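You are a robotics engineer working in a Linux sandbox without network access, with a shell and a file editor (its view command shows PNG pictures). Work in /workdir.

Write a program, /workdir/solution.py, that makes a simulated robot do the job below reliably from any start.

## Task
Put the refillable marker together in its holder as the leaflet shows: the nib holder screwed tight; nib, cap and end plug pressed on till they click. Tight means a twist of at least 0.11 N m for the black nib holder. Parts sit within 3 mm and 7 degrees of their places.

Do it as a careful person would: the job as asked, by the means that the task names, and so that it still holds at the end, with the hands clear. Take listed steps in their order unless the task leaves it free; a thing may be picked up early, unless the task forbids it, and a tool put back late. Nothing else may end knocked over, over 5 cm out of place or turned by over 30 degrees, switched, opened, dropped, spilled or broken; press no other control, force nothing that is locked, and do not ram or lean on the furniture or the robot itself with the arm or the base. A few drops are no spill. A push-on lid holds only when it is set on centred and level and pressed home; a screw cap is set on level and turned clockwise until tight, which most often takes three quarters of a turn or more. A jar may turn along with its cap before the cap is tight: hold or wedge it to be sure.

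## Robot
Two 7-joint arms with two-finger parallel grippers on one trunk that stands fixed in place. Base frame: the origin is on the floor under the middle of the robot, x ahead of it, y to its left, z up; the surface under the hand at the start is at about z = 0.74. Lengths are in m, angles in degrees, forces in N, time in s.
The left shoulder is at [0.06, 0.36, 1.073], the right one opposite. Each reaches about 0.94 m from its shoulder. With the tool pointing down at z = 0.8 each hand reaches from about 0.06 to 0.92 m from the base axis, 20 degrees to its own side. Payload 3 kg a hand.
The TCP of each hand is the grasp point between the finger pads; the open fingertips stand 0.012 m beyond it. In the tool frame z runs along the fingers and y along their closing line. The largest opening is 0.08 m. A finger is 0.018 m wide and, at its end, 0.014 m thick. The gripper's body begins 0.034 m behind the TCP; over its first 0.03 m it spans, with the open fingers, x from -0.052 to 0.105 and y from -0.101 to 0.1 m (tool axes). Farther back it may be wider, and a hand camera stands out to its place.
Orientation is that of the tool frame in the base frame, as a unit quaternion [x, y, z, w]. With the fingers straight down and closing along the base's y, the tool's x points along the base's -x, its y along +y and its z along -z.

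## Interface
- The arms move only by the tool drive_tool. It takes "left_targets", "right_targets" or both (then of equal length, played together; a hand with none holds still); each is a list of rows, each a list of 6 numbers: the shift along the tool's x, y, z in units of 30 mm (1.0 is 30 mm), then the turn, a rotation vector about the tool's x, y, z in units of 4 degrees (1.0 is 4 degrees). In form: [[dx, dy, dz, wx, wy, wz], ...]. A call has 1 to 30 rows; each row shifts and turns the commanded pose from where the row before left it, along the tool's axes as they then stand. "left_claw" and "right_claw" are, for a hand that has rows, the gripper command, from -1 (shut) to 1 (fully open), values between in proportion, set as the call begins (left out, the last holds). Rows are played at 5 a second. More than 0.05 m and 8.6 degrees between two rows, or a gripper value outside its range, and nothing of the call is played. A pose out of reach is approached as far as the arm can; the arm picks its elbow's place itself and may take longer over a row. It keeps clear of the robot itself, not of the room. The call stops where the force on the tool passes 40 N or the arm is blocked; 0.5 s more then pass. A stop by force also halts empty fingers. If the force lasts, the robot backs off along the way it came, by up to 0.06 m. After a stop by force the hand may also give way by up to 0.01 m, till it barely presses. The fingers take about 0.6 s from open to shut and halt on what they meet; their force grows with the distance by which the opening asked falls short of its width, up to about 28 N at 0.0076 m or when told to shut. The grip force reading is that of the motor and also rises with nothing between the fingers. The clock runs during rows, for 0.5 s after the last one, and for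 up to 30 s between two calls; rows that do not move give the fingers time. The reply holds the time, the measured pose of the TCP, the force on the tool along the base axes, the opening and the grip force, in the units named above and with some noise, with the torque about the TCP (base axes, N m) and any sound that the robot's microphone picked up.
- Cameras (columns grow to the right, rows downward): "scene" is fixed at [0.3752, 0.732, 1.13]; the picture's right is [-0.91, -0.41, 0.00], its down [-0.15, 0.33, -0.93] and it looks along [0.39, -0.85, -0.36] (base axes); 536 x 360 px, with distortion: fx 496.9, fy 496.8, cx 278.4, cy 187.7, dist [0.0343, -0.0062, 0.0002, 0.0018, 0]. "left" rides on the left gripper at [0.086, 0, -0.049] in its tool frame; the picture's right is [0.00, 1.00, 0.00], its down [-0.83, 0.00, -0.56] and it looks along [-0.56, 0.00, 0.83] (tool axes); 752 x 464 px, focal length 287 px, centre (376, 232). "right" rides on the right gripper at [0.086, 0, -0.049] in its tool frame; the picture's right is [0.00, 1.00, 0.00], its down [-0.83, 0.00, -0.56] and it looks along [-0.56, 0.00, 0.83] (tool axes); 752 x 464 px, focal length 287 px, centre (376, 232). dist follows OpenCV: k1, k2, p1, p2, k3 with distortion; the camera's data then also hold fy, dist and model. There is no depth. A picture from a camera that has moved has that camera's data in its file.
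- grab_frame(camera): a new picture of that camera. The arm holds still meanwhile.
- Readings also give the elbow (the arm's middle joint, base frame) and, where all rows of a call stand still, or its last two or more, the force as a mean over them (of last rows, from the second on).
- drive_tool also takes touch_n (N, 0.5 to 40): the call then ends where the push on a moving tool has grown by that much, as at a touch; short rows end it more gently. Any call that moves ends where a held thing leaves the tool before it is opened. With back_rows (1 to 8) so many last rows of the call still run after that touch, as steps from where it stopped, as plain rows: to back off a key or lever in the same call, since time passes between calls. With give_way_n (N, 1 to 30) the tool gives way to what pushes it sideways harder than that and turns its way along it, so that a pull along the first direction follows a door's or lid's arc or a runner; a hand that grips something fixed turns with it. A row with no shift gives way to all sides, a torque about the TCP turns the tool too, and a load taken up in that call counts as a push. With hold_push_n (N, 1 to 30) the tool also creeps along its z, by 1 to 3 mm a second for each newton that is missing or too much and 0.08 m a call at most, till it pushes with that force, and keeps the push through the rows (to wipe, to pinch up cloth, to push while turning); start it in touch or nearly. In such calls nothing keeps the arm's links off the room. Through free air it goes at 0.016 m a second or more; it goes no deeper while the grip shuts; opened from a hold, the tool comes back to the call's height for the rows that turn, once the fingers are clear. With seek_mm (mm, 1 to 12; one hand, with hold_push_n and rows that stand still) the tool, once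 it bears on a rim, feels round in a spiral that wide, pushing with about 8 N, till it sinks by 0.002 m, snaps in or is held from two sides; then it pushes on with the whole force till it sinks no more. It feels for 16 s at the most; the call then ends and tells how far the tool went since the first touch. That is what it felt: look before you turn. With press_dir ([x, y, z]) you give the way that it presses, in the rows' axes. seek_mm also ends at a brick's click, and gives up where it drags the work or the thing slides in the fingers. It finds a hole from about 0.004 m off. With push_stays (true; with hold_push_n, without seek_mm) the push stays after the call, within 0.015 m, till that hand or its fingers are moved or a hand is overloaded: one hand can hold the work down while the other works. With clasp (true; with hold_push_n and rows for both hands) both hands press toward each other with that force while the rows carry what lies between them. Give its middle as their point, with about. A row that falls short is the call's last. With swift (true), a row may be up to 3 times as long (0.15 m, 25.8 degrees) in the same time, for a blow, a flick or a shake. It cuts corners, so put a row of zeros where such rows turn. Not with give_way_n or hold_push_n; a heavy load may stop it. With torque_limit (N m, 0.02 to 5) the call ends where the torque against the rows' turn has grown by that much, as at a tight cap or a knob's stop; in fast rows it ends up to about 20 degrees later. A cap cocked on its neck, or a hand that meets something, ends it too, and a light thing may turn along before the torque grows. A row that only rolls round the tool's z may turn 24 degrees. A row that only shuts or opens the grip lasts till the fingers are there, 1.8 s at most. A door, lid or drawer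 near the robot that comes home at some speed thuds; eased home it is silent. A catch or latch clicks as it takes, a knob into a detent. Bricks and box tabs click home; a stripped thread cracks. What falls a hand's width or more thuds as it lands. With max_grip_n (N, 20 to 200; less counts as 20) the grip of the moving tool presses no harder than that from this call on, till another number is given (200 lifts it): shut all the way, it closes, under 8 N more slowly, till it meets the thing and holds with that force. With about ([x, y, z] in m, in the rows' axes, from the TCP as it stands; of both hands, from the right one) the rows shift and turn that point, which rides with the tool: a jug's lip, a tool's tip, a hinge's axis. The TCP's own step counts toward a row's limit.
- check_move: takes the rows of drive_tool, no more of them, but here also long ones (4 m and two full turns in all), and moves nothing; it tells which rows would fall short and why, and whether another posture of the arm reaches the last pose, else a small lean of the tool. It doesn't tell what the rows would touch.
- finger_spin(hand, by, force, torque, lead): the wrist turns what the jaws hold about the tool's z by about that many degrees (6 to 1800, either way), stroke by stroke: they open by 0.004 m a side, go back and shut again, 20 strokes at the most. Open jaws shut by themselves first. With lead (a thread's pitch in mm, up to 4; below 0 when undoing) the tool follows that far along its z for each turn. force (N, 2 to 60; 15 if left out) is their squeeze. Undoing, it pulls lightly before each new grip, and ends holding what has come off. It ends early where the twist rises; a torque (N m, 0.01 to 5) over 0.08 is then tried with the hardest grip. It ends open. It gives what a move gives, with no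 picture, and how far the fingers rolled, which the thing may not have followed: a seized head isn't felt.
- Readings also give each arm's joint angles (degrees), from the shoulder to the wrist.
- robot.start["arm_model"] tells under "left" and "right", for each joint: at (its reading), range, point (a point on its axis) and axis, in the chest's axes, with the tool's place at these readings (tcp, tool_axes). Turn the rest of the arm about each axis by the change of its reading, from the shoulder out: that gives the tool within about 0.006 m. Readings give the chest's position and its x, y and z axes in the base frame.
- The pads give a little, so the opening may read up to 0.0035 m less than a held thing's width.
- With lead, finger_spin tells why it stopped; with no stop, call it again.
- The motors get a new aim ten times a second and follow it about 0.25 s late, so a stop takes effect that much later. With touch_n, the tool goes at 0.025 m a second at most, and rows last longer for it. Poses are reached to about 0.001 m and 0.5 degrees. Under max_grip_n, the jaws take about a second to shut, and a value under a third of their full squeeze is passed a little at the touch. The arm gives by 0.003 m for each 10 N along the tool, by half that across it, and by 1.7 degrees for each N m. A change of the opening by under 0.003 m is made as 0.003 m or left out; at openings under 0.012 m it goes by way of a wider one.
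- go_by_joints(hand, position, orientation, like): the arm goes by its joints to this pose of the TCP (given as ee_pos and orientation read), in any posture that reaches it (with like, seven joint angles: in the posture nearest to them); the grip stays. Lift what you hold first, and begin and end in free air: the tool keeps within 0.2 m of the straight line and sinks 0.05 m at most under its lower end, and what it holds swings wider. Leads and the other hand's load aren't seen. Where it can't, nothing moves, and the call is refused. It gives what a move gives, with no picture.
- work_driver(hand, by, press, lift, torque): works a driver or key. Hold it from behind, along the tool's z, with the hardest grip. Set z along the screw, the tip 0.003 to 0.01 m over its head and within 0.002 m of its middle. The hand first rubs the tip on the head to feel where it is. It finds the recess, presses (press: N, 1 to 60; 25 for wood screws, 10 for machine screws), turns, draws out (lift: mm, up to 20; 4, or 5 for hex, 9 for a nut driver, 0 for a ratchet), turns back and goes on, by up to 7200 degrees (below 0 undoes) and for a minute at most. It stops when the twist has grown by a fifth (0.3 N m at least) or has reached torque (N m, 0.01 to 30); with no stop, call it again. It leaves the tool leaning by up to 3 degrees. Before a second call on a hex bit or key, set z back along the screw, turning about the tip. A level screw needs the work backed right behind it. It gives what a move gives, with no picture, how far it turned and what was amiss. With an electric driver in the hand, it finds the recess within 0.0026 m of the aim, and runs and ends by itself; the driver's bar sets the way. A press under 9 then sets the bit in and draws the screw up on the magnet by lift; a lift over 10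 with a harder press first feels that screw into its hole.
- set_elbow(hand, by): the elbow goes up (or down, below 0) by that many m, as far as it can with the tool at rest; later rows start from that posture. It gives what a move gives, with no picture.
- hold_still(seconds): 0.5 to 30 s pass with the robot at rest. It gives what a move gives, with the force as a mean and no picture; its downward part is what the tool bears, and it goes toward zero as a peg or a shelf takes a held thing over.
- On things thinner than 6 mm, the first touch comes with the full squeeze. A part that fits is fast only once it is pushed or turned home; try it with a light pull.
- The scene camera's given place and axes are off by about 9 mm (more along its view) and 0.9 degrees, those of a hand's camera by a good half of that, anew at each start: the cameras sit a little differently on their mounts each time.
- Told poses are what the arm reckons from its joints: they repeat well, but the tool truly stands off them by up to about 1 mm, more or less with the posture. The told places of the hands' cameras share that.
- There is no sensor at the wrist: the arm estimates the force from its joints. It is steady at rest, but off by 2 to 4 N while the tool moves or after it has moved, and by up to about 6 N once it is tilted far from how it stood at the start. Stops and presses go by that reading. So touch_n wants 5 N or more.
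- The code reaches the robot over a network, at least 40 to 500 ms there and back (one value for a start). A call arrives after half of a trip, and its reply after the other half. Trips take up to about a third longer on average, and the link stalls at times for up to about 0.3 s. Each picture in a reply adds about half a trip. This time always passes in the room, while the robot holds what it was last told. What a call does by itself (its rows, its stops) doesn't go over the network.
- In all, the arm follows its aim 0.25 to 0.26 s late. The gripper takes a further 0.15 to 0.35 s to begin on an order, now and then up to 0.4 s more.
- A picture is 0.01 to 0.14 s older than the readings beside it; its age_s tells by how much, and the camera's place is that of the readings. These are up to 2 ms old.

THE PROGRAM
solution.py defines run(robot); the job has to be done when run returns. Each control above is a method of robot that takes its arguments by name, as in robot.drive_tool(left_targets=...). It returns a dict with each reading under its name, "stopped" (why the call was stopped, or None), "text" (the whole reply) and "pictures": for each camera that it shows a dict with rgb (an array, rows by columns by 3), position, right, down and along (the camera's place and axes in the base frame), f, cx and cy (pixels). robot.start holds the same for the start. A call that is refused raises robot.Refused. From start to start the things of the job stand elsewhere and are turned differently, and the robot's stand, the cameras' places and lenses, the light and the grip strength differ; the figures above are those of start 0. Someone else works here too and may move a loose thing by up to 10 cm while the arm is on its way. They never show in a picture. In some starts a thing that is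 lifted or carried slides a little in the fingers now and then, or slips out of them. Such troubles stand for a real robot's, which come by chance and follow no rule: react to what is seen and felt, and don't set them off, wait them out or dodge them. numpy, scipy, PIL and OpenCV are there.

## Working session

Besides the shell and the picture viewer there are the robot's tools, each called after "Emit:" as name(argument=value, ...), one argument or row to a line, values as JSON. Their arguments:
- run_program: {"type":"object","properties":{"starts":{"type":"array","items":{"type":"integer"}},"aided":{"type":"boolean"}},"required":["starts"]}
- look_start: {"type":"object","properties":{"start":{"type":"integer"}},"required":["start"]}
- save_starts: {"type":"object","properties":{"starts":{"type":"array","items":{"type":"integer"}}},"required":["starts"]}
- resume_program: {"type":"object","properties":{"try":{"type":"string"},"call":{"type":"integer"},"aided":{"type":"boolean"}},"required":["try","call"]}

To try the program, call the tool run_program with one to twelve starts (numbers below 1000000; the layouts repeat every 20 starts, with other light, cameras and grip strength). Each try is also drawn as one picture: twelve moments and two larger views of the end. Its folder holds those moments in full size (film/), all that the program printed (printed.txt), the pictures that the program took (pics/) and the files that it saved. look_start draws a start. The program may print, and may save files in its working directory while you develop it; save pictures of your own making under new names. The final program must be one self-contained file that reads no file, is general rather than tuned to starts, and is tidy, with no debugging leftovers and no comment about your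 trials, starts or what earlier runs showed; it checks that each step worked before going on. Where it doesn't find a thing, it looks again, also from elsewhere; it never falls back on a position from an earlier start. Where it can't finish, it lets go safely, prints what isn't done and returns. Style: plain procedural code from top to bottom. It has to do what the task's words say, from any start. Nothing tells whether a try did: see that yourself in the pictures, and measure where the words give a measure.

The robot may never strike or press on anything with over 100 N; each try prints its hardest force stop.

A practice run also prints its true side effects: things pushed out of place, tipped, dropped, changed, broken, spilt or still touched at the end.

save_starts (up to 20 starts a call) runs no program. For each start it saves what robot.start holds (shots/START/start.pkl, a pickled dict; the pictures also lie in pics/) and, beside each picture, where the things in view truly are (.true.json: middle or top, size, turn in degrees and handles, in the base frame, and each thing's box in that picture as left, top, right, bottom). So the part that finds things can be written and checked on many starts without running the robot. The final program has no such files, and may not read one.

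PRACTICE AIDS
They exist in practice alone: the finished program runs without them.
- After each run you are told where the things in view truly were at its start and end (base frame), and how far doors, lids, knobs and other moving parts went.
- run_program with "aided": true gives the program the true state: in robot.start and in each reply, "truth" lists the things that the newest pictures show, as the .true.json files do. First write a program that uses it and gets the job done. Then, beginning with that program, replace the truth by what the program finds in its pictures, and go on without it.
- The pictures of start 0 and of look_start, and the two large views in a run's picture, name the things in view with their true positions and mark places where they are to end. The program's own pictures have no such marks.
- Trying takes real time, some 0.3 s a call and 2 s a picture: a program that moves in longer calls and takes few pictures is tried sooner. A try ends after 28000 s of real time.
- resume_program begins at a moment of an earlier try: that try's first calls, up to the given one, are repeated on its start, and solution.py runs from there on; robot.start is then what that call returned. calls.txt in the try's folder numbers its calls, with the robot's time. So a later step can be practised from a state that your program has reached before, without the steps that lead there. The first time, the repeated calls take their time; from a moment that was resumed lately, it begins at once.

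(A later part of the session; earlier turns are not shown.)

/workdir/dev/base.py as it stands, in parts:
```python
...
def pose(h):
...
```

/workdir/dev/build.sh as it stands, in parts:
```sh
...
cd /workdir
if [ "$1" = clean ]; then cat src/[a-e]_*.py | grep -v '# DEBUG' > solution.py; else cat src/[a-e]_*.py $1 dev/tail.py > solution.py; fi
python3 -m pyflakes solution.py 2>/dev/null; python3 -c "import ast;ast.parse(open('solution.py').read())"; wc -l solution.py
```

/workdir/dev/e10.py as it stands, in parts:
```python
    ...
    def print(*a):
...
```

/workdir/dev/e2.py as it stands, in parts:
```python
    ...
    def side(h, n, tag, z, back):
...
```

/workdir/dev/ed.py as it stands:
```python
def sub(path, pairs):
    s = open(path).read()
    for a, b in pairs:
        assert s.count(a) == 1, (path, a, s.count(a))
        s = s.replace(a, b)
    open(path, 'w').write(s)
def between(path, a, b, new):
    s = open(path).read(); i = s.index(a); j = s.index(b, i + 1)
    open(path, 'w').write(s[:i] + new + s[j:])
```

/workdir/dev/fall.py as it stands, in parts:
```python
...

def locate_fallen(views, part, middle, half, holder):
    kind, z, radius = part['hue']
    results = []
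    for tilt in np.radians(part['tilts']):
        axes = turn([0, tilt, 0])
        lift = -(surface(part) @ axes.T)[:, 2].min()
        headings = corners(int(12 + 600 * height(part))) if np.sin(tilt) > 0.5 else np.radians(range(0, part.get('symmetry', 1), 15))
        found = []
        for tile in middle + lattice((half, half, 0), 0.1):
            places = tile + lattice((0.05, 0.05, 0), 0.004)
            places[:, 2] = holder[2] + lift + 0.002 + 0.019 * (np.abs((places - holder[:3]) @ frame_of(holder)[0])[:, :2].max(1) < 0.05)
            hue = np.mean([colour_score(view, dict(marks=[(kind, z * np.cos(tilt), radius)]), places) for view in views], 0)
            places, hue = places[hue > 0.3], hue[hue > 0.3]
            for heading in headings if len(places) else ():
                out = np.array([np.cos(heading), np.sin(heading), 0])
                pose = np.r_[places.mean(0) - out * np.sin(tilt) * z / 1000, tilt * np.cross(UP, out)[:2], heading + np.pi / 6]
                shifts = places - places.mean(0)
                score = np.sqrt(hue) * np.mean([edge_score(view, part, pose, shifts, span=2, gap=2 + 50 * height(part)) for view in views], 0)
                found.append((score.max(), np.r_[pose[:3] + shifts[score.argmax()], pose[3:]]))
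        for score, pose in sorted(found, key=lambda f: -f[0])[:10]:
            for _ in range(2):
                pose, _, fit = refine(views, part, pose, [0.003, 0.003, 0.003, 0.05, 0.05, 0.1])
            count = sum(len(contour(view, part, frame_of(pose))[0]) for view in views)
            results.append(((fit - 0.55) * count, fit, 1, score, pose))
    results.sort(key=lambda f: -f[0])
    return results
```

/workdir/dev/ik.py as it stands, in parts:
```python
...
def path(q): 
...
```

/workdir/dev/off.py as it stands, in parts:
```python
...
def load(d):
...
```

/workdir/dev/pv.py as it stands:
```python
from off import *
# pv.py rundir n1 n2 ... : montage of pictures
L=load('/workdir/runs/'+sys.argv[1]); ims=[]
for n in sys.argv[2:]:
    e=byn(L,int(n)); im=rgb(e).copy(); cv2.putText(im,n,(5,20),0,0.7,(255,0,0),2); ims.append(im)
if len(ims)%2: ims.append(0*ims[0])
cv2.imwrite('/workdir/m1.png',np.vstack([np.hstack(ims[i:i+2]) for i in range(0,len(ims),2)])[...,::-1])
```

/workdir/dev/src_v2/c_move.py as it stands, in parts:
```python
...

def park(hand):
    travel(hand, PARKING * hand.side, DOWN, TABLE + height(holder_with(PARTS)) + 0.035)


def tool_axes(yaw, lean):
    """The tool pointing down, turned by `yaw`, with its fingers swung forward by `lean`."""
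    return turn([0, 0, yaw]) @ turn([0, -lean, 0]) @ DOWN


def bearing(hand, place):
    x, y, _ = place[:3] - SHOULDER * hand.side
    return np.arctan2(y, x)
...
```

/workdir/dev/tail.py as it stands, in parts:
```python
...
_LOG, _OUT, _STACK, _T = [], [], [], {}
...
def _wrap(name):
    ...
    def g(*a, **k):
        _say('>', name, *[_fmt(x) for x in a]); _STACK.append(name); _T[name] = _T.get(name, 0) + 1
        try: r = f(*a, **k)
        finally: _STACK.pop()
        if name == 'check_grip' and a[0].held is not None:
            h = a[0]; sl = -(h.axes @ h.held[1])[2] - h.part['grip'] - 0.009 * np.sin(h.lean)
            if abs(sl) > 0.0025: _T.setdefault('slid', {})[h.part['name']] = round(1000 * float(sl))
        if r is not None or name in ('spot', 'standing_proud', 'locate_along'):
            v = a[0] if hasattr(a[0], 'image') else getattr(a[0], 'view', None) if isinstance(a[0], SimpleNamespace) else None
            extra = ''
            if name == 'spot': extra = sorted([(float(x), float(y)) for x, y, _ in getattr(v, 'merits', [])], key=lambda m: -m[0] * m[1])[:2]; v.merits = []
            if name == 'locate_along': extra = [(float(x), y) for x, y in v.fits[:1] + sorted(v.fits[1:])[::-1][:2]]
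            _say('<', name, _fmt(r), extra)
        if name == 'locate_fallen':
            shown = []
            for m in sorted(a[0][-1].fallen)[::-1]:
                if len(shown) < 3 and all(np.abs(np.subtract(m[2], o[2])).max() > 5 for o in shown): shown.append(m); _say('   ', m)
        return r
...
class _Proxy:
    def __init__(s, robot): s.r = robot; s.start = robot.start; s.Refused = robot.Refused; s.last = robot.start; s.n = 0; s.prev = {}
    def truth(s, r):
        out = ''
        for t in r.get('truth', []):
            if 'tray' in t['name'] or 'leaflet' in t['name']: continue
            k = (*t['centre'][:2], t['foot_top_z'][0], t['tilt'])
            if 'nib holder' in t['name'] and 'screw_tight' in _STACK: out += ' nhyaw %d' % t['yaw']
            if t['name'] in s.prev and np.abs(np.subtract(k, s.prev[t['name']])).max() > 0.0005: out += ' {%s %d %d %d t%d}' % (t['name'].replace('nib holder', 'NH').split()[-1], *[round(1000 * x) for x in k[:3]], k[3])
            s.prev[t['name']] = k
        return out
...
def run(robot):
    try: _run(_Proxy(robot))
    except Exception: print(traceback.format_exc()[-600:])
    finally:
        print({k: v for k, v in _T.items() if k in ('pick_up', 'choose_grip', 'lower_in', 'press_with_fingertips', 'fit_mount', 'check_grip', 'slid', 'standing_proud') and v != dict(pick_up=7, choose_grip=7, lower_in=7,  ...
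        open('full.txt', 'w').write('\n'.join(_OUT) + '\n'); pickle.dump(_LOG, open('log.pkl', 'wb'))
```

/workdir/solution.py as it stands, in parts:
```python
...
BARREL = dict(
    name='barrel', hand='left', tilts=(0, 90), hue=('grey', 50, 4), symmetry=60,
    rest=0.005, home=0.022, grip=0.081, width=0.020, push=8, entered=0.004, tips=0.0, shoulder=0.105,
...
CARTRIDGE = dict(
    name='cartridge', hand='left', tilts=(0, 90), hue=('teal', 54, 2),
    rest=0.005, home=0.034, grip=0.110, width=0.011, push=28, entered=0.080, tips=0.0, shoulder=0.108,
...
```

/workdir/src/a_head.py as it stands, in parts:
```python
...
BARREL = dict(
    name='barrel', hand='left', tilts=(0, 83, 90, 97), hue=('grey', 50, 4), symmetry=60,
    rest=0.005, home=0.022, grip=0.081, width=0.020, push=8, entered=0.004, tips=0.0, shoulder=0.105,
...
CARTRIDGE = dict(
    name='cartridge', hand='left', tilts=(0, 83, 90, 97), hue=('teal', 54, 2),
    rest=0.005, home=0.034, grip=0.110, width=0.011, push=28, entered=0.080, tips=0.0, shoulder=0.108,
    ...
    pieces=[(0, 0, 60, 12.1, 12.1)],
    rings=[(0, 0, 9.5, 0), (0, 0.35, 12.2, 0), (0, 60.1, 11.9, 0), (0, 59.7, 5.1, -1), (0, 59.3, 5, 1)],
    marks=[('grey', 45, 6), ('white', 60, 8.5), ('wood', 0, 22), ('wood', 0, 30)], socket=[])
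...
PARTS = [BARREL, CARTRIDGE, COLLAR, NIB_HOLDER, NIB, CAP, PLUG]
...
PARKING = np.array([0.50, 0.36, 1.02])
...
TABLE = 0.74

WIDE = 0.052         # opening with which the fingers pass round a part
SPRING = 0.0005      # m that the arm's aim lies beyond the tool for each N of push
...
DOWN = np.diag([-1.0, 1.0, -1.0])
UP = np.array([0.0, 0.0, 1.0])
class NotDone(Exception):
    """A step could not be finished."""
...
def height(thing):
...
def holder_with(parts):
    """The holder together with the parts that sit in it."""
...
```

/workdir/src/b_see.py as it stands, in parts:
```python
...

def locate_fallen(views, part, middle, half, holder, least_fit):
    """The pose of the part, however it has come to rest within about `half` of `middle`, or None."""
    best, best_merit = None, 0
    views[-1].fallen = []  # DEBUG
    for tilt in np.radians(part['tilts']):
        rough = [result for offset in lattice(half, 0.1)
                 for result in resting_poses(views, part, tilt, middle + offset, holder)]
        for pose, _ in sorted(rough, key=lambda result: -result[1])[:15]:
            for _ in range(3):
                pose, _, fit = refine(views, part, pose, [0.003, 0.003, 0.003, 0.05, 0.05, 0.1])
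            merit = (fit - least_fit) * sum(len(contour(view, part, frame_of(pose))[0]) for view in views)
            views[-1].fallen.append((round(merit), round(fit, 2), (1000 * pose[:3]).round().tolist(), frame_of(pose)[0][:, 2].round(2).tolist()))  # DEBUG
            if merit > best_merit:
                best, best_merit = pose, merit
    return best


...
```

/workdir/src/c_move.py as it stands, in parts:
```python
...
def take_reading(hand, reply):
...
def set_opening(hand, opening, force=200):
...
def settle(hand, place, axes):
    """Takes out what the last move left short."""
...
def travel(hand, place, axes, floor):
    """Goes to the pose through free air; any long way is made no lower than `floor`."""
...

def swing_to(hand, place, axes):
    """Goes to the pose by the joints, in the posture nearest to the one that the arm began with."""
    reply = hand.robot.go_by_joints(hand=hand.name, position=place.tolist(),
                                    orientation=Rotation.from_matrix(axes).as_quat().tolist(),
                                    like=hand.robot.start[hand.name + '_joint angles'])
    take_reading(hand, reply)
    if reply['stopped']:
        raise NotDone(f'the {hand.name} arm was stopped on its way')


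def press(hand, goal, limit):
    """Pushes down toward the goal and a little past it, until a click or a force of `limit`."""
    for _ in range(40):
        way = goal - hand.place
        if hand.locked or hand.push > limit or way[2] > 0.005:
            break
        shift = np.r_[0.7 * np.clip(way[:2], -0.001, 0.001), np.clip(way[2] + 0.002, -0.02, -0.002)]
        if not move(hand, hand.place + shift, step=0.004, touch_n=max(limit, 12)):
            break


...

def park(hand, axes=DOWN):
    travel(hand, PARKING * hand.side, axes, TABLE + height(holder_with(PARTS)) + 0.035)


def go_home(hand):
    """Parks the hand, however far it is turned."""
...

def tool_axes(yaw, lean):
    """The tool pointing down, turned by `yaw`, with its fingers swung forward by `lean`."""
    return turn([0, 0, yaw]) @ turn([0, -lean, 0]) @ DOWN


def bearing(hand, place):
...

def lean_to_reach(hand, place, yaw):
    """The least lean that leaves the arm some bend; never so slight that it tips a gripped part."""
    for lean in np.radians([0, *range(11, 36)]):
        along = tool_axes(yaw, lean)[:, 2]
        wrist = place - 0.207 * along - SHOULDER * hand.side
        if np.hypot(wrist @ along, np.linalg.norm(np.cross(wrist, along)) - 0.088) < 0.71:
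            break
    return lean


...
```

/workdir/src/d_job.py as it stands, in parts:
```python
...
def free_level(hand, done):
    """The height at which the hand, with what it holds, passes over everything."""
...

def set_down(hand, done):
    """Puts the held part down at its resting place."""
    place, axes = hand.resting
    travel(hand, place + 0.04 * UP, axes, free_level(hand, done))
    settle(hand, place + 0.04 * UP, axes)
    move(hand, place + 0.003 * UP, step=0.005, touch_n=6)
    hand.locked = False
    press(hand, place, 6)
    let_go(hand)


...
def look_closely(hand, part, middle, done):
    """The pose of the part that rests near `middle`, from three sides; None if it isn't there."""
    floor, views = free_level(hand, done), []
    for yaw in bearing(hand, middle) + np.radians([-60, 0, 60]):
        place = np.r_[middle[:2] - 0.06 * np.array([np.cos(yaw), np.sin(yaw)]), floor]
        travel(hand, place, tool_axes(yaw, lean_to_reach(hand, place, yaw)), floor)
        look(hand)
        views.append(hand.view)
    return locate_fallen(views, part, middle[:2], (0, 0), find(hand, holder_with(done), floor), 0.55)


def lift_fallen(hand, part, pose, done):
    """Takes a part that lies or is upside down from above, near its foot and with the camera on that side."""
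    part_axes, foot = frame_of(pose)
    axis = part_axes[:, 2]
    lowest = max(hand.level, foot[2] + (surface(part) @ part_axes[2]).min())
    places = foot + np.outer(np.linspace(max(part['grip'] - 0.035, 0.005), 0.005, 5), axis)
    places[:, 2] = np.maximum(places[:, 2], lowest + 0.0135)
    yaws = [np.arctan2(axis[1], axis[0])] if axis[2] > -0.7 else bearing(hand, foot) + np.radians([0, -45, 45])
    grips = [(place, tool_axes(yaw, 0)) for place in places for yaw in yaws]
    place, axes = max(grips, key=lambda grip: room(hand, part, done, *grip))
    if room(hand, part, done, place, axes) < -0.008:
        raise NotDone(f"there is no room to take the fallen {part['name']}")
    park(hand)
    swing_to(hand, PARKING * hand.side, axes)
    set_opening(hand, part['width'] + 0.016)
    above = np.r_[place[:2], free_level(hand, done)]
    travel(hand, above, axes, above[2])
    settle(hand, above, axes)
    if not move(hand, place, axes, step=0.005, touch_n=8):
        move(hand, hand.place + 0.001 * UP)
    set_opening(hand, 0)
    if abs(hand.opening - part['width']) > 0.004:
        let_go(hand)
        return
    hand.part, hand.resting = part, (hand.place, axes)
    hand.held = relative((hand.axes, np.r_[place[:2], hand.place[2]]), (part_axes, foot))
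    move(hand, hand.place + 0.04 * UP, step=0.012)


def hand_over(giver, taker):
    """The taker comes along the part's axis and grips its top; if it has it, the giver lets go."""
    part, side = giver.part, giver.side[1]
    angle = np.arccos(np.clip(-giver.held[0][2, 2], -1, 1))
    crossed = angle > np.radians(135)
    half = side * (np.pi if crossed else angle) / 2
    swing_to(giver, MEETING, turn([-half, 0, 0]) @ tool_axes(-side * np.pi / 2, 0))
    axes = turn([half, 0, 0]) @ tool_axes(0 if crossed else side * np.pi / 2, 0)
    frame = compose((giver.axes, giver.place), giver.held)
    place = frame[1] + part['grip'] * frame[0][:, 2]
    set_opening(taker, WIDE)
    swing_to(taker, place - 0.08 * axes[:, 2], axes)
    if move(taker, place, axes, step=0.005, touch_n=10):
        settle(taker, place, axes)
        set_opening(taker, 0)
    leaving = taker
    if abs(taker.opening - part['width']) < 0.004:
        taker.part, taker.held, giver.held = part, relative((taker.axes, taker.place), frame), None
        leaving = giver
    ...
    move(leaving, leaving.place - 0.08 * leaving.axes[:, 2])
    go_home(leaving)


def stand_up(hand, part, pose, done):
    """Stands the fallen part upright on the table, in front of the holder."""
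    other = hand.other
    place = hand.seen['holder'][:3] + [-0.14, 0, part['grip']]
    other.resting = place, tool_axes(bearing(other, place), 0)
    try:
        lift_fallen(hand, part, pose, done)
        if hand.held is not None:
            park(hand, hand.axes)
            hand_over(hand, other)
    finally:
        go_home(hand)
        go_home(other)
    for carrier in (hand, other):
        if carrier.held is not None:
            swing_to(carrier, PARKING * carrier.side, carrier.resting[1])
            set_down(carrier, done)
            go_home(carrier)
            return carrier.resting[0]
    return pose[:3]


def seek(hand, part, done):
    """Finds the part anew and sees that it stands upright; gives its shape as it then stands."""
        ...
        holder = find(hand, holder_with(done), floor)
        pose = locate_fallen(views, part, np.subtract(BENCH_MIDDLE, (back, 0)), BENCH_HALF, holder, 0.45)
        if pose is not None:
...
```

View /workdir/m1.png

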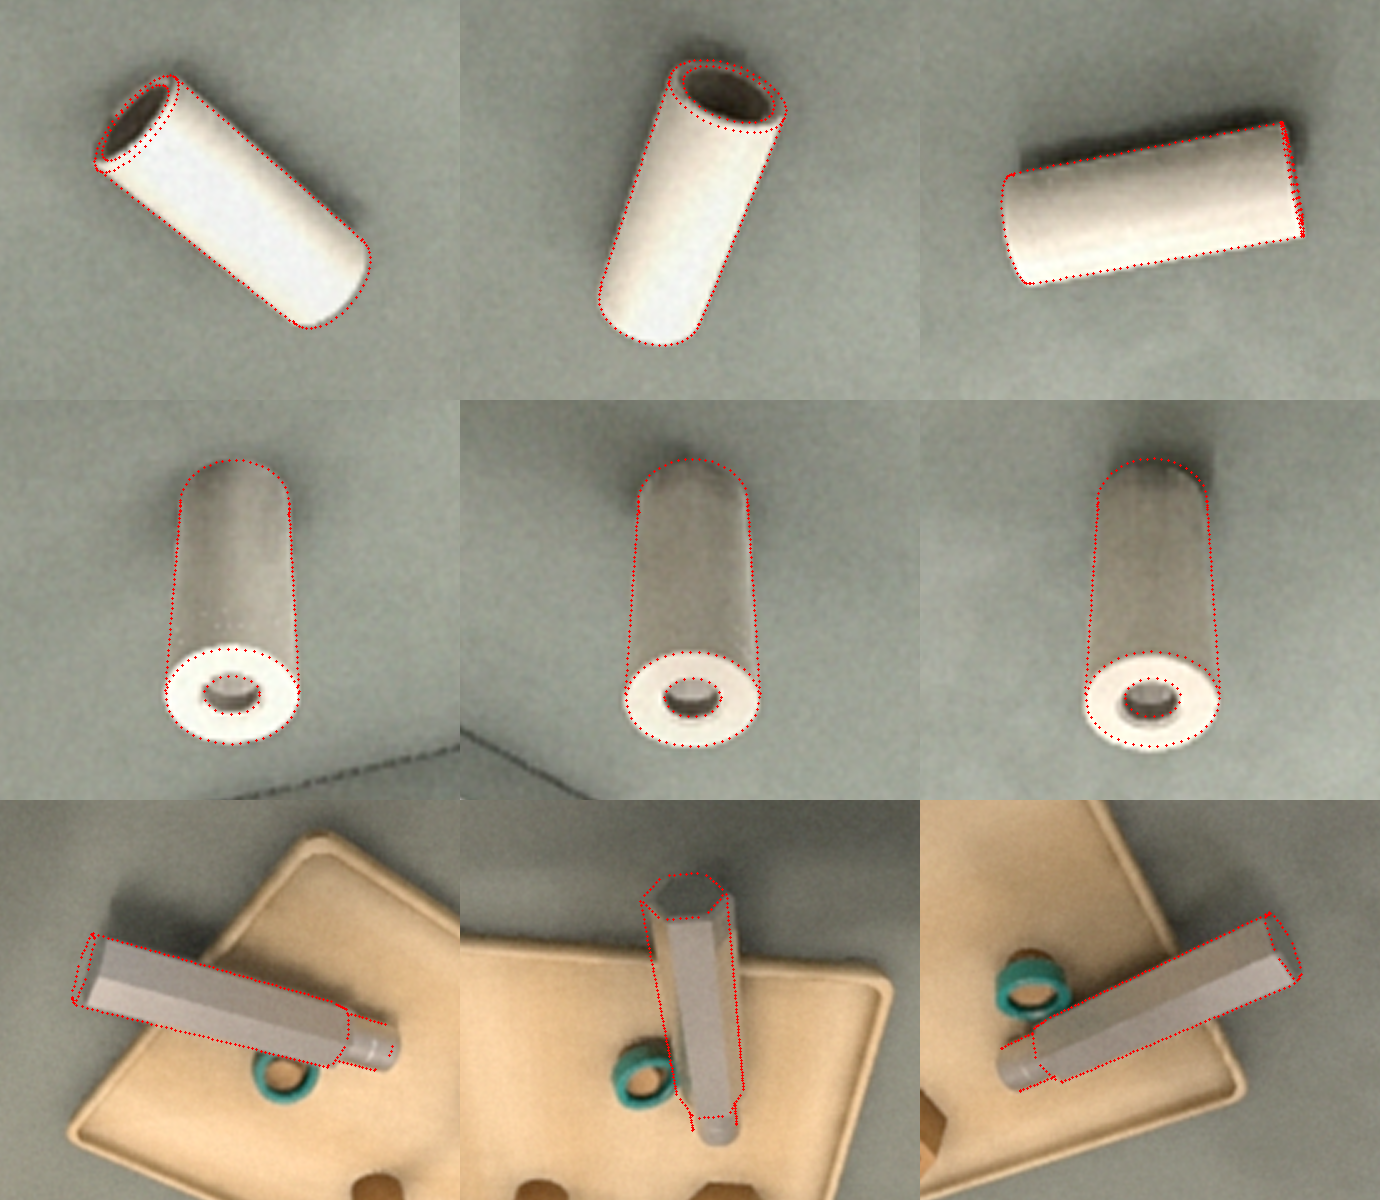

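```bash
cd /workdir; python3 - <<'E'
import sys; sys.path.insert(0,'dev')
from ed import *
sub('src/a_head.py', [("tilts=(0, 83, 90, 97), hue=('grey', 50", "tilts=(0, 90), hue=('grey', 50"), ("tilts=(0, 83, 90, 97), hue=('teal', 54", "tilts=(0, 90), hue=('teal', 54"),
("(0, 0, 9.5, 0)", "(0, 0, 9.1, 0)"),
("""WIDE = 0.052""", """# Joint angles with the elbow up, away from the room's walls: the fingers point down, or toward the other hand.
FINGERS_DOWN = [0, -15, 0, 143, 0, 52, 0]
FINGERS_INWARD = [0, -10, 0, 140, 80, 65, -100]

WIDE = 0.052"""),
])
sub('src/b_see.py', [("half, holder, least_fit):", "half, holder):"), ("(fit - least_fit)", "(fit - 0.46)")])
between('src/c_move.py', 'def swing_to(', 'def press(', '''def swing_to(hand, place, axes, posture):
    """Goes to the pose by the joints, keeping near the posture."""
    reply = hand.robot.go_by_joints(hand=hand.name, position=place.tolist(),
                                    orientation=Rotation.from_matrix(axes).as_quat().tolist(), like=posture)
    take_reading(hand, reply)
    if reply['stopped']:
        raise NotDone(f'the {hand.name} arm was stopped on its way')


''')
between('src/c_move.py', 'def park(', 'def tool_axes(', '''def park(hand):
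    """Takes the hand aside and turns it back, by way of the middle of the wrist's range."""
    floor = TABLE + height(holder_with(PARTS)) + 0.035
    if hand.axes[2, 2] > -0.8:
        swing_to(hand, PARKING * hand.side, DOWN, FINGERS_DOWN)
    if hand.axes[0, 0] > 0:
        travel(hand, np.r_[hand.place[:2], max(hand.place[2], floor)], wrist_midway(hand, hand.place), floor)
    travel(hand, PARKING * hand.side, DOWN, floor)


''')
sub('src/c_move.py', [("def lean_to_reach(", '''def wrist_midway(hand, place):
    """The tool's axes from which any turn about the vertical can be made the short way round."""
    return tool_axes(bearing(hand, place) - np.radians(45) * hand.side[1], 0)


def lean_to_reach(''')])
sub('src/d_job.py', [
("floor), 0.55)", "floor))"), ("holder, 0.45)", "holder)"),
("""    park(hand)
    swing_to(hand, PARKING * hand.side, axes)
    set_opening(hand, part['width'] + 0.016)
    above = np.r_[place[:2], free_level(hand, done)]
    travel(hand, above, axes, above[2])
    settle(hand, above, axes)
""", """    set_opening(hand, part['width'] + 0.016)
    come_over(hand, np.r_[place[:2], free_level(hand, done)], axes, done)
"""),
("""    travel(hand, place + 0.04 * UP, axes, free_level(hand, done))
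    settle(hand, place + 0.04 * UP, axes)
""", """    come_over(hand, place + 0.04 * UP, axes, done)
"""),
("def set_down(", '''def come_over(hand, place, axes, done):
    """Goes exactly to the pose, however far the wrist has to turn for it."""
    floor = free_level(hand, done)
    travel(hand, np.r_[place[:2], floor], wrist_midway(hand, place), floor)
    travel(hand, place, axes, floor)
    settle(hand, place, axes)
    if np.linalg.norm(hand.place - place) > 0.003 or np.abs(hand.axes - axes).max() > 0.15:
        raise NotDone(f'a place is out of the reach of the {hand.name} hand')


def set_down('''),
("tool_axes(-side * np.pi / 2, 0))", "tool_axes(-side * np.pi / 2, 0), FINGERS_INWARD)"),
("swing_to(taker, place - 0.08 * axes[:, 2], axes)", "swing_to(taker, place - 0.08 * axes[:, 2], axes, FINGERS_INWARD)"),
("    go_home(leaving)\n", "    park(leaving)\n"),
("""                go_home(hand)
                if hand.held is not None:
                    set_down(hand, done)
                    go_home(hand)
""", """                park(hand)
                if hand.held is not None:
                    set_down(hand, done)
                    park(hand)
"""),
])
between('src/d_job.py', 'def stand_up(', 'def seek(', '''def stand_up(hand, part, pose, done):
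    """Stands the fallen part upright on the table in front of the holder; tells where it is then."""
    other = hand.other
    place = hand.seen['holder'][:3] + [-0.14, 0, part['grip']]
    other.resting = place, tool_axes(bearing(other, place), 0)
    try:
        lift_fallen(hand, part, pose, done)
        park(hand)
        if hand.held is not None:
            hand_over(hand, other)
    finally:
        park(hand)
        park(other)
    for carrier in (hand, other):
        if carrier.held is not None:
            set_down(carrier, done)
            park(carrier)
            return carrier.resting[0]
    return pose[:3]


''')
s=open('dev/tail.py').read()
s=s.replace("    def truth(s, r):\n        out = ''\n", "    def truth(s, r):\n        out = ''\n        _T['elbow'] = max(_T.get('elbow', 0), *[round(abs(r.get(h + '_elbow', [0, 0])[1]), 2) for h in ('left', 'right')])\n")
s=s.replace("'slid', 'standing_proud')", "'slid', 'standing_proud', 'elbow', 'seek', 'stand_up', 'clear')")
s=s.replace("        if name == 'check_grip' and", "        if name == 'choose_grip': _T['clear'] = min(_T.get('clear', 99), round(1000 * float(a[0].clear), 1))\n        if name == 'check_grip' and")
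open('dev/tail.py','w').write(s)
E
sed -i 's/go_home(hand)/park(hand)/; s/^_VICTIMS = .*/_VICTIMS = [CAP, CAP, BARREL]/' dev/x22.py; dev/build.sh dev/x22.py
```

```text
1249 solution.py
```

Emit:
run_program(
  starts=[360,362,365,366,367,368],
  aided=true,
)

```text
start 360: the program ran to its end; ended at 262 s after 100 calls; force stops 0; side effects: none; picture: runs/031_start360/film.png
truly, at the start (base frame, m): steel marker holder middle [0.698, 0.084, 0.764], turned -163.0 degrees; marker barrel middle [0.734, 0.302, 0.797], turned -111.0 degrees; teal ink cartridge middle [0.706, 0.231, 0.799], turned -111.0 degrees; teal collar middle [0.647, 0.295, 0.754], turned -111.0 degrees; black nib holder middle [0.729, -0.082, 0.766], turned -90.0 degrees; felt nib middle [0.649, -0.082, 0.764], turned -90.0 degrees; white marker cap middle [0.729, -0.158, 0.775], turned -90.0 degrees; teal end plug middle [0.649, -0.158, 0.754], turned -90.0 degrees; nib tray middle [0.689, -0.12, 0.75], turned -90.0 degrees; barrel tray middle [0.683, 0.281, 0.753], turned -111.0 degrees
truly, at the end (base frame, m): steel marker holder middle [0.698, 0.084, 0.764], turned -163.0 degrees; marker barrel middle [0.65, 0.258, 0.765], turned -134.0 degrees; teal ink cartridge middle [0.707, 0.231, 0.799], turned -114.0 degrees; teal collar middle [0.647, 0.291, 0.754], turned -112.0 degrees; black nib holder middle [0.729, -0.082, 0.766], turned -90.0 degrees; felt nib middle [0.649, -0.082, 0.764], turned -90.0 degrees; white marker cap middle [0.729, -0.158, 0.775], turned -90.0 degrees; teal end plug middle [0.649, -0.158, 0.754], turned -90.0 degrees; barrel tray middle [0.683, 0.28, 0.753], turned -111.0 degrees; nib tray middle [0.689, -0.12, 0.75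], turned -90.0 degrees
dropped barrel call 49
FAILED the barrel was not found standing
{'elbow': 0.47, 'pick_up': 2, 'choose_grip': 1, 'clear': 5.0, 'check_grip': 1, 'seek': 1}

start 362: the program ran to its end; ended at 70 s after 43 calls; force stops 0; side effects: none; picture: runs/031_start362/film.png
truly, at the start (base frame, m): steel marker holder middle [0.586, 0.071, 0.764], turned -36.0 degrees; marker barrel middle [0.681, 0.31, 0.797], turned -100.0 degrees; teal ink cartridge middle [0.667, 0.236, 0.799], turned -100.0 degrees; teal collar middle [0.598, 0.287, 0.754], turned -100.0 degrees; black nib holder middle [0.679, -0.082, 0.766], turned -90.0 degrees; felt nib middle [0.599, -0.082, 0.764], turned -90.0 degrees; white marker cap middle [0.679, -0.158, 0.775], turned -90.0 degrees; teal end plug middle [0.599, -0.158, 0.754], turned -90.0 degrees; nib tray middle [0.639, -0.12, 0.75], turned -90.0 degrees; barrel tray middle [0.635, 0.28, 0.753], turned -100.0 degrees
truly, at the end (base frame, m): steel marker holder middle [0.586, 0.071, 0.764], turned -36.0 degrees; marker barrel middle [0.681, 0.31, 0.798], turned -101.0 degrees; teal ink cartridge middle [0.667, 0.236, 0.799], turned -100.0 degrees; teal collar middle [0.598, 0.287, 0.754], turned -100.0 degrees; black nib holder middle [0.679, -0.082, 0.766], turned -90.0 degrees; felt nib middle [0.599, -0.082, 0.764], turned -90.0 degrees; white marker cap middle [0.679, -0.158, 0.775], turned -90.0 degrees; teal end plug middle [0.599, -0.158, 0.754], turned -90.0 degrees; barrel tray middle [0.635, 0.28, 0.753], turned -100.0 degrees; marker leaflet middle [0.893, 0.096, 0.873], turned -92.0 degrees; nib tray middle [0.639, -0.12, 0.75], turned -90.0 degrees
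", line 585, in move
    return all(drive(hand, rows[first:first + 30], **options) for first in range(0, count, 30))
  File "solution.py", line 585, in <genexpr>
    return all(drive(hand, rows[first:first + 30], **options) for first in range(0, count, 30))
               ~~~~~^^^^^^^^^^^^^^^^^^^^^^^^^^^^^^^^^^^^^^^^^
  File "solution.py", line 570, in drive
    take_reading(hand, reply)
    ~~~~~~~~~~~~^^^^^^^^^^^^^
  File "solution.py", line 564, in take_reading
    raise Slipped(f"the {hand.part['name']} slipped out of the fingers")
<run_path>.Slipped: the barrel slipped out of the fingers

{'elbow': 0.37, 'pick_up': 1, 'choose_grip': 1, 'clear': 5.0, 'check_grip': 1, 'slid': {'barrel': 41}}

start 365: the program ran to its end; ended at 231 s after 139 calls; force stops 0; side effects: none; picture: runs/031_start365/film.png
truly, at the start (base frame, m): steel marker holder middle [0.782, -0.037, 0.764], turned -101.0 degrees; marker barrel middle [0.763, 0.224, 0.797], turned -69.0 degrees; teal ink cartridge middle [0.79, 0.153, 0.799], turned -69.0 degrees; teal collar middle [0.704, 0.161, 0.754], turned -69.0 degrees; black nib holder middle [0.779, -0.182, 0.766], turned -90.0 degrees; felt nib middle [0.699, -0.182, 0.764], turned -90.0 degrees; white marker cap middle [0.779, -0.258, 0.775], turned -90.0 degrees; teal end plug middle [0.699, -0.258, 0.754], turned -90.0 degrees; nib tray middle [0.739, -0.22, 0.75], turned -90.0 degrees; barrel tray middle [0.739, 0.175, 0.753], turned -69.0 degrees
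truly, at the end (base frame, m): steel marker holder middle [0.782, -0.037, 0.764], turned -101.0 degrees; marker barrel middle [0.763, 0.224, 0.797], turned -69.0 degrees; teal ink cartridge middle [0.79, 0.153, 0.799], turned -69.0 degrees; teal collar middle [0.704, 0.161, 0.754], turned -69.0 degrees; black nib holder middle [0.781, -0.182, 0.766], turned -92.0 degrees; felt nib middle [0.702, -0.179, 0.764], turned -91.0 degrees; white marker cap middle [0.64, -0.036, 0.77], turned -134.0 degrees; teal end plug middle [0.698, -0.255, 0.754], turned -92.0 degrees; nib tray middle [0.74, -0.219, 0.75], turned -92.0 degrees; barrel tray middle [0.739, 0.175, 0.753], turned -69.0 degrees
dropped cap call 48
picked up again 0.0236
{'elbow': 0.4, 'pick_up': 2, 'choose_grip': 2, 'clear': 5.0, 'check_grip': 2, 'seek': 1, 'stand_up': 1}

start 366: the program ran to its end; ended at 215 s after 92 calls; force stops 0; side effects: none; picture: runs/031_start366/film.png
truly, at the start (base frame, m): steel marker holder middle [0.649, 0.071, 0.764], turned 63.0 degrees; marker barrel middle [0.677, 0.32, 0.797], turned -89.0 degrees; teal ink cartridge middle [0.678, 0.244, 0.799], turned -89.0 degrees; teal collar middle [0.599, 0.281, 0.754], turned -89.0 degrees; black nib holder middle [0.679, -0.082, 0.766], turned -90.0 degrees; felt nib middle [0.599, -0.082, 0.764], turned -90.0 degrees; white marker cap middle [0.679, -0.158, 0.775], turned -90.0 degrees; teal end plug middle [0.599, -0.158, 0.754], turned -90.0 degrees; nib tray middle [0.639, -0.12, 0.75], turned -90.0 degrees; barrel tray middle [0.637, 0.281, 0.753], turned -89.0 degrees; marker leaflet middle [0.905, 0.069, 0.873], turned -84.0 degrees
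truly, at the end (base frame, m): steel marker holder middle [0.649, 0.071, 0.764], turned 63.0 degrees; marker barrel middle [0.672, 0.272, 0.797], turned -57.0 degrees; teal ink cartridge middle [0.678, 0.244, 0.799], turned -89.0 degrees; teal collar middle [0.599, 0.281, 0.754], turned -89.0 degrees; black nib holder middle [0.679, -0.082, 0.766], turned -90.0 degrees; felt nib middle [0.599, -0.082, 0.764], turned -90.0 degrees; white marker cap middle [0.679, -0.158, 0.775], turned -90.0 degrees; teal end plug middle [0.599, -0.158, 0.754], turned -90.0 degrees; barrel tray middle [0.637, 0.281, 0.753], turned -89.0 degrees; nib tray middle [0.639, -0.12, 0.75], turned -90.0 degrees
dropped barrel call 47
FAILED the barrel was not found standing
{'elbow': 0.41, 'pick_up': 2, 'choose_grip': 1, 'clear': 5.0, 'check_grip': 1, 'seek': 1}

start 367: the program ran to its end; ended at 59 s after 38 calls; force stops 0; side effects: none; picture: runs/031_start367/film.png
truly, at the start (base frame, m): steel marker holder middle [0.694, -0.003, 0.764], turned -67.0 degrees; marker barrel middle [0.679, 0.248, 0.797], turned -90.0 degrees; teal ink cartridge middle [0.679, 0.172, 0.799], turned -90.0 degrees; teal collar middle [0.601, 0.21, 0.754], turned -90.0 degrees; black nib holder middle [0.679, -0.132, 0.766], turned -90.0 degrees; felt nib middle [0.599, -0.132, 0.764], turned -90.0 degrees; white marker cap middle [0.679, -0.208, 0.775], turned -90.0 degrees; teal end plug middle [0.599, -0.208, 0.754], turned -90.0 degrees; nib tray middle [0.639, -0.17, 0.75], turned -90.0 degrees; barrel tray middle [0.639, 0.21, 0.753], turned -90.0 degrees; marker leaflet middle [0.909, -0.091, 0.873], turned -95.0 degrees
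truly, at the end (base frame, m): steel marker holder middle [0.694, -0.003, 0.764], turned -67.0 degrees; marker barrel middle [0.679, 0.248, 0.797], turned -90.0 degrees; teal ink cartridge middle [0.679, 0.172, 0.799], turned -90.0 degrees; teal collar middle [0.601, 0.21, 0.754], turned -90.0 degrees; black nib holder middle [0.679, -0.132, 0.766], turned -90.0 degrees; felt nib middle [0.599, -0.132, 0.764], turned -90.0 degrees; white marker cap middle [0.679, -0.208, 0.775], turned -90.0 degrees; teal end plug middle [0.599, -0.208, 0.754], turned -90.0 degrees; marker leaflet middle [0.909, -0.091, 0.873], turned -95.0 degrees; nib tray middle [0.639, -0.17, 0.75], turned -90.0 degrees; barrel tray middle [0.639, 0.21, 0.753], turned -90.0 degrees
Traceback (most recent call last):
  File "solution.py", line 1245, in run
    try: _run(_Proxy(robot))
         ~~~~^^^^^^^^^^^^^^^
  File "solution.py", line 1154, in run
    park(left); calibrate(right); park(right); calibrate(left); park(left)
                ~~~~~~~~~^^^^^^^
  File "solution.py", line 1192, in g
    try: r = f(*a, **k)
             ~^^^^^^^^^
  File "solution.py", line 741, in calibrate
    raise NotDone(f'the {hand.name} camera gave no steady picture of the holder')
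<run_path>.NotDone: the right camera gave no steady picture of the holder

{'elbow': 0.37, 'fit_mount': 3}

start 368: the program ran to its end; ended at 144 s after 69 calls; force stops 0; side effects: none; picture: runs/031_start368/film.png
truly, at the start (base frame, m): steel marker holder middle [0.794, 0.029, 0.764], turned 73.0 degrees; marker barrel middle [0.77, 0.265, 0.797], turned -88.0 degrees; teal ink cartridge middle [0.773, 0.189, 0.799], turned -88.0 degrees; teal collar middle [0.693, 0.223, 0.754], turned -87.0 degrees; black nib holder middle [0.779, -0.132, 0.766], turned -90.0 degrees; felt nib middle [0.699, -0.132, 0.764], turned -90.0 degrees; white marker cap middle [0.779, -0.208, 0.775], turned -90.0 degrees; teal end plug middle [0.699, -0.208, 0.754], turned -90.0 degrees; nib tray middle [0.739, -0.17, 0.75], turned -90.0 degrees; barrel tray middle [0.731, 0.225, 0.753], turned -88.0 degrees
truly, at the end (base frame, m): steel marker holder middle [0.794, 0.029, 0.764], turned 73.0 degrees; marker barrel middle [0.77, 0.265, 0.797], turned -88.0 degrees; teal ink cartridge middle [0.773, 0.189, 0.799], turned -88.0 degrees; teal collar middle [0.693, 0.223, 0.754], turned -87.0 degrees; black nib holder middle [0.779, -0.132, 0.766], turned -90.0 degrees; felt nib middle [0.699, -0.132, 0.764], turned -90.0 degrees; white marker cap middle [0.673, -0.218, 0.76], turned -10.0 degrees; teal end plug middle [0.699, -0.208, 0.754], turned -85.0 degrees; barrel tray middle [0.731, 0.225, 0.753], turned -88.0 degrees; nib tray middle [0.739, -0.17, 0.75], turned -90.0 degrees
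dropped cap call 47
FAILED there is no room to take the fallen cap
{'elbow': 0.4, 'pick_up': 2, 'choose_grip': 1, 'clear': 5.0, 'check_grip': 1, 'seek': 1, 'stand_up': 1}
```

```bash
cd /workdir; f(){ sed -E 's/ Mz \S+//; s/,//g; s/^ +//' | cut -c1-${1:-190}; }; grep -E '<|picture' runs/031_start367/full.txt | f 200 | head -40; cd dev; python3 - <<'E'
from off import *
L=load('/workdir/runs/031_start367'); print([e['n'] for e in L])
import os; os.system('python3 pv.py 031_start367 '+' '.join(str(e['n']) for e in L[:6]))
E
```

```text
4 picture 
6 picture 
< spot [692.9 -2.4 740.0] [0.0 0.0 113.3] [(0.75 0.98) (0.75 0.98)]
8 picture 
< spot [693.3 -2.2 740.0] [0.0 0.0 113.0] [(0.79 1.0) (0.78 1.0)]
10 picture 
< spot [694.3 -2.1 740.0] [0.0 0.0 113.0] [(0.73 1.0) (0.47 0.97)]
12 picture 
< spot [692.8 -2.7 740.0] [0.0 0.0 112.7] [(0.69 1.0) (0.37 0.82)]
14 picture 
< spot [693.8 -2.6 740.0] [0.0 0.0 113.1] [(0.61 1.0) (0.27 0.74)]
< fit_mount ([694.2 -2.2 740.5] [0.0 0.0 113.1] [94.2 4.2 -49.5] [-27.2 -27.1 87.0] 0.6671) 
16 picture 
18 picture 
< spot [692.6 -2.2 740.0] [0.0 0.0 113.1] [(0.76 0.98) (0.76 0.98)]
20 picture 
< spot [693.3 -2.5 740.0] [0.0 0.0 113.1] [(0.76 1.0) (0.61 0.99)]
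22 picture 
< spot [694.4 -2.0 740.0] [0.0 0.0 113.0] [(0.73 0.99) (0.71 0.99)]
24 picture 
< spot [693.0 -2.4 740.0] [0.0 0.0 112.7] [(0.71 1.0) (0.37 0.87)]
26 picture 
< spot [693.8 -2.5 740.0] [0.0 0.0 113.5] [(0.65 0.99) (0.25 0.81)]
< fit_mount ([694.2 -1.9 740.7] [0.0 0.0 113.2] [94.2 4.0 -49.4] [-27.3 -27.1 87.0] 0.6597) 
28 picture 
30 picture 
< spot [692.8 -2.2 740.0] [0.0 0.0 113.4] [(0.74 0.98) (0.74 0.98)]
32 picture 
< spot [693.4 -2.3 740.0] [0.0 0.0 113.1] [(0.77 1.0) (0.56 0.99)]
34 picture 
< spot [694.8 -2.2 740.0] [0.0 0.0 113.1] [(0.74 0.96) (0.44 0.79)]
36 picture 
< spot [693.1 -2.6 740.0] [0.0 0.0 112.8] [(0.69 1.0) (0.32 1.0)]
38 picture 
< spot [693.7 -2.7 740.0] [0.0 0.0 113.3] [(0.61 1.0) (0.27 0.92)]
< fit_mount ([694.4 -2.1 740.7] [0.0 0.0 113.1] [94.3 4.1 -49.3] [-27.3 -27.2 87.0] 0.6346) 
[4, 6, 8, 10, 12, 14, 16, 18, 20, 22, 24, 26, 28, 30, 32, 34, 36, 38]
```

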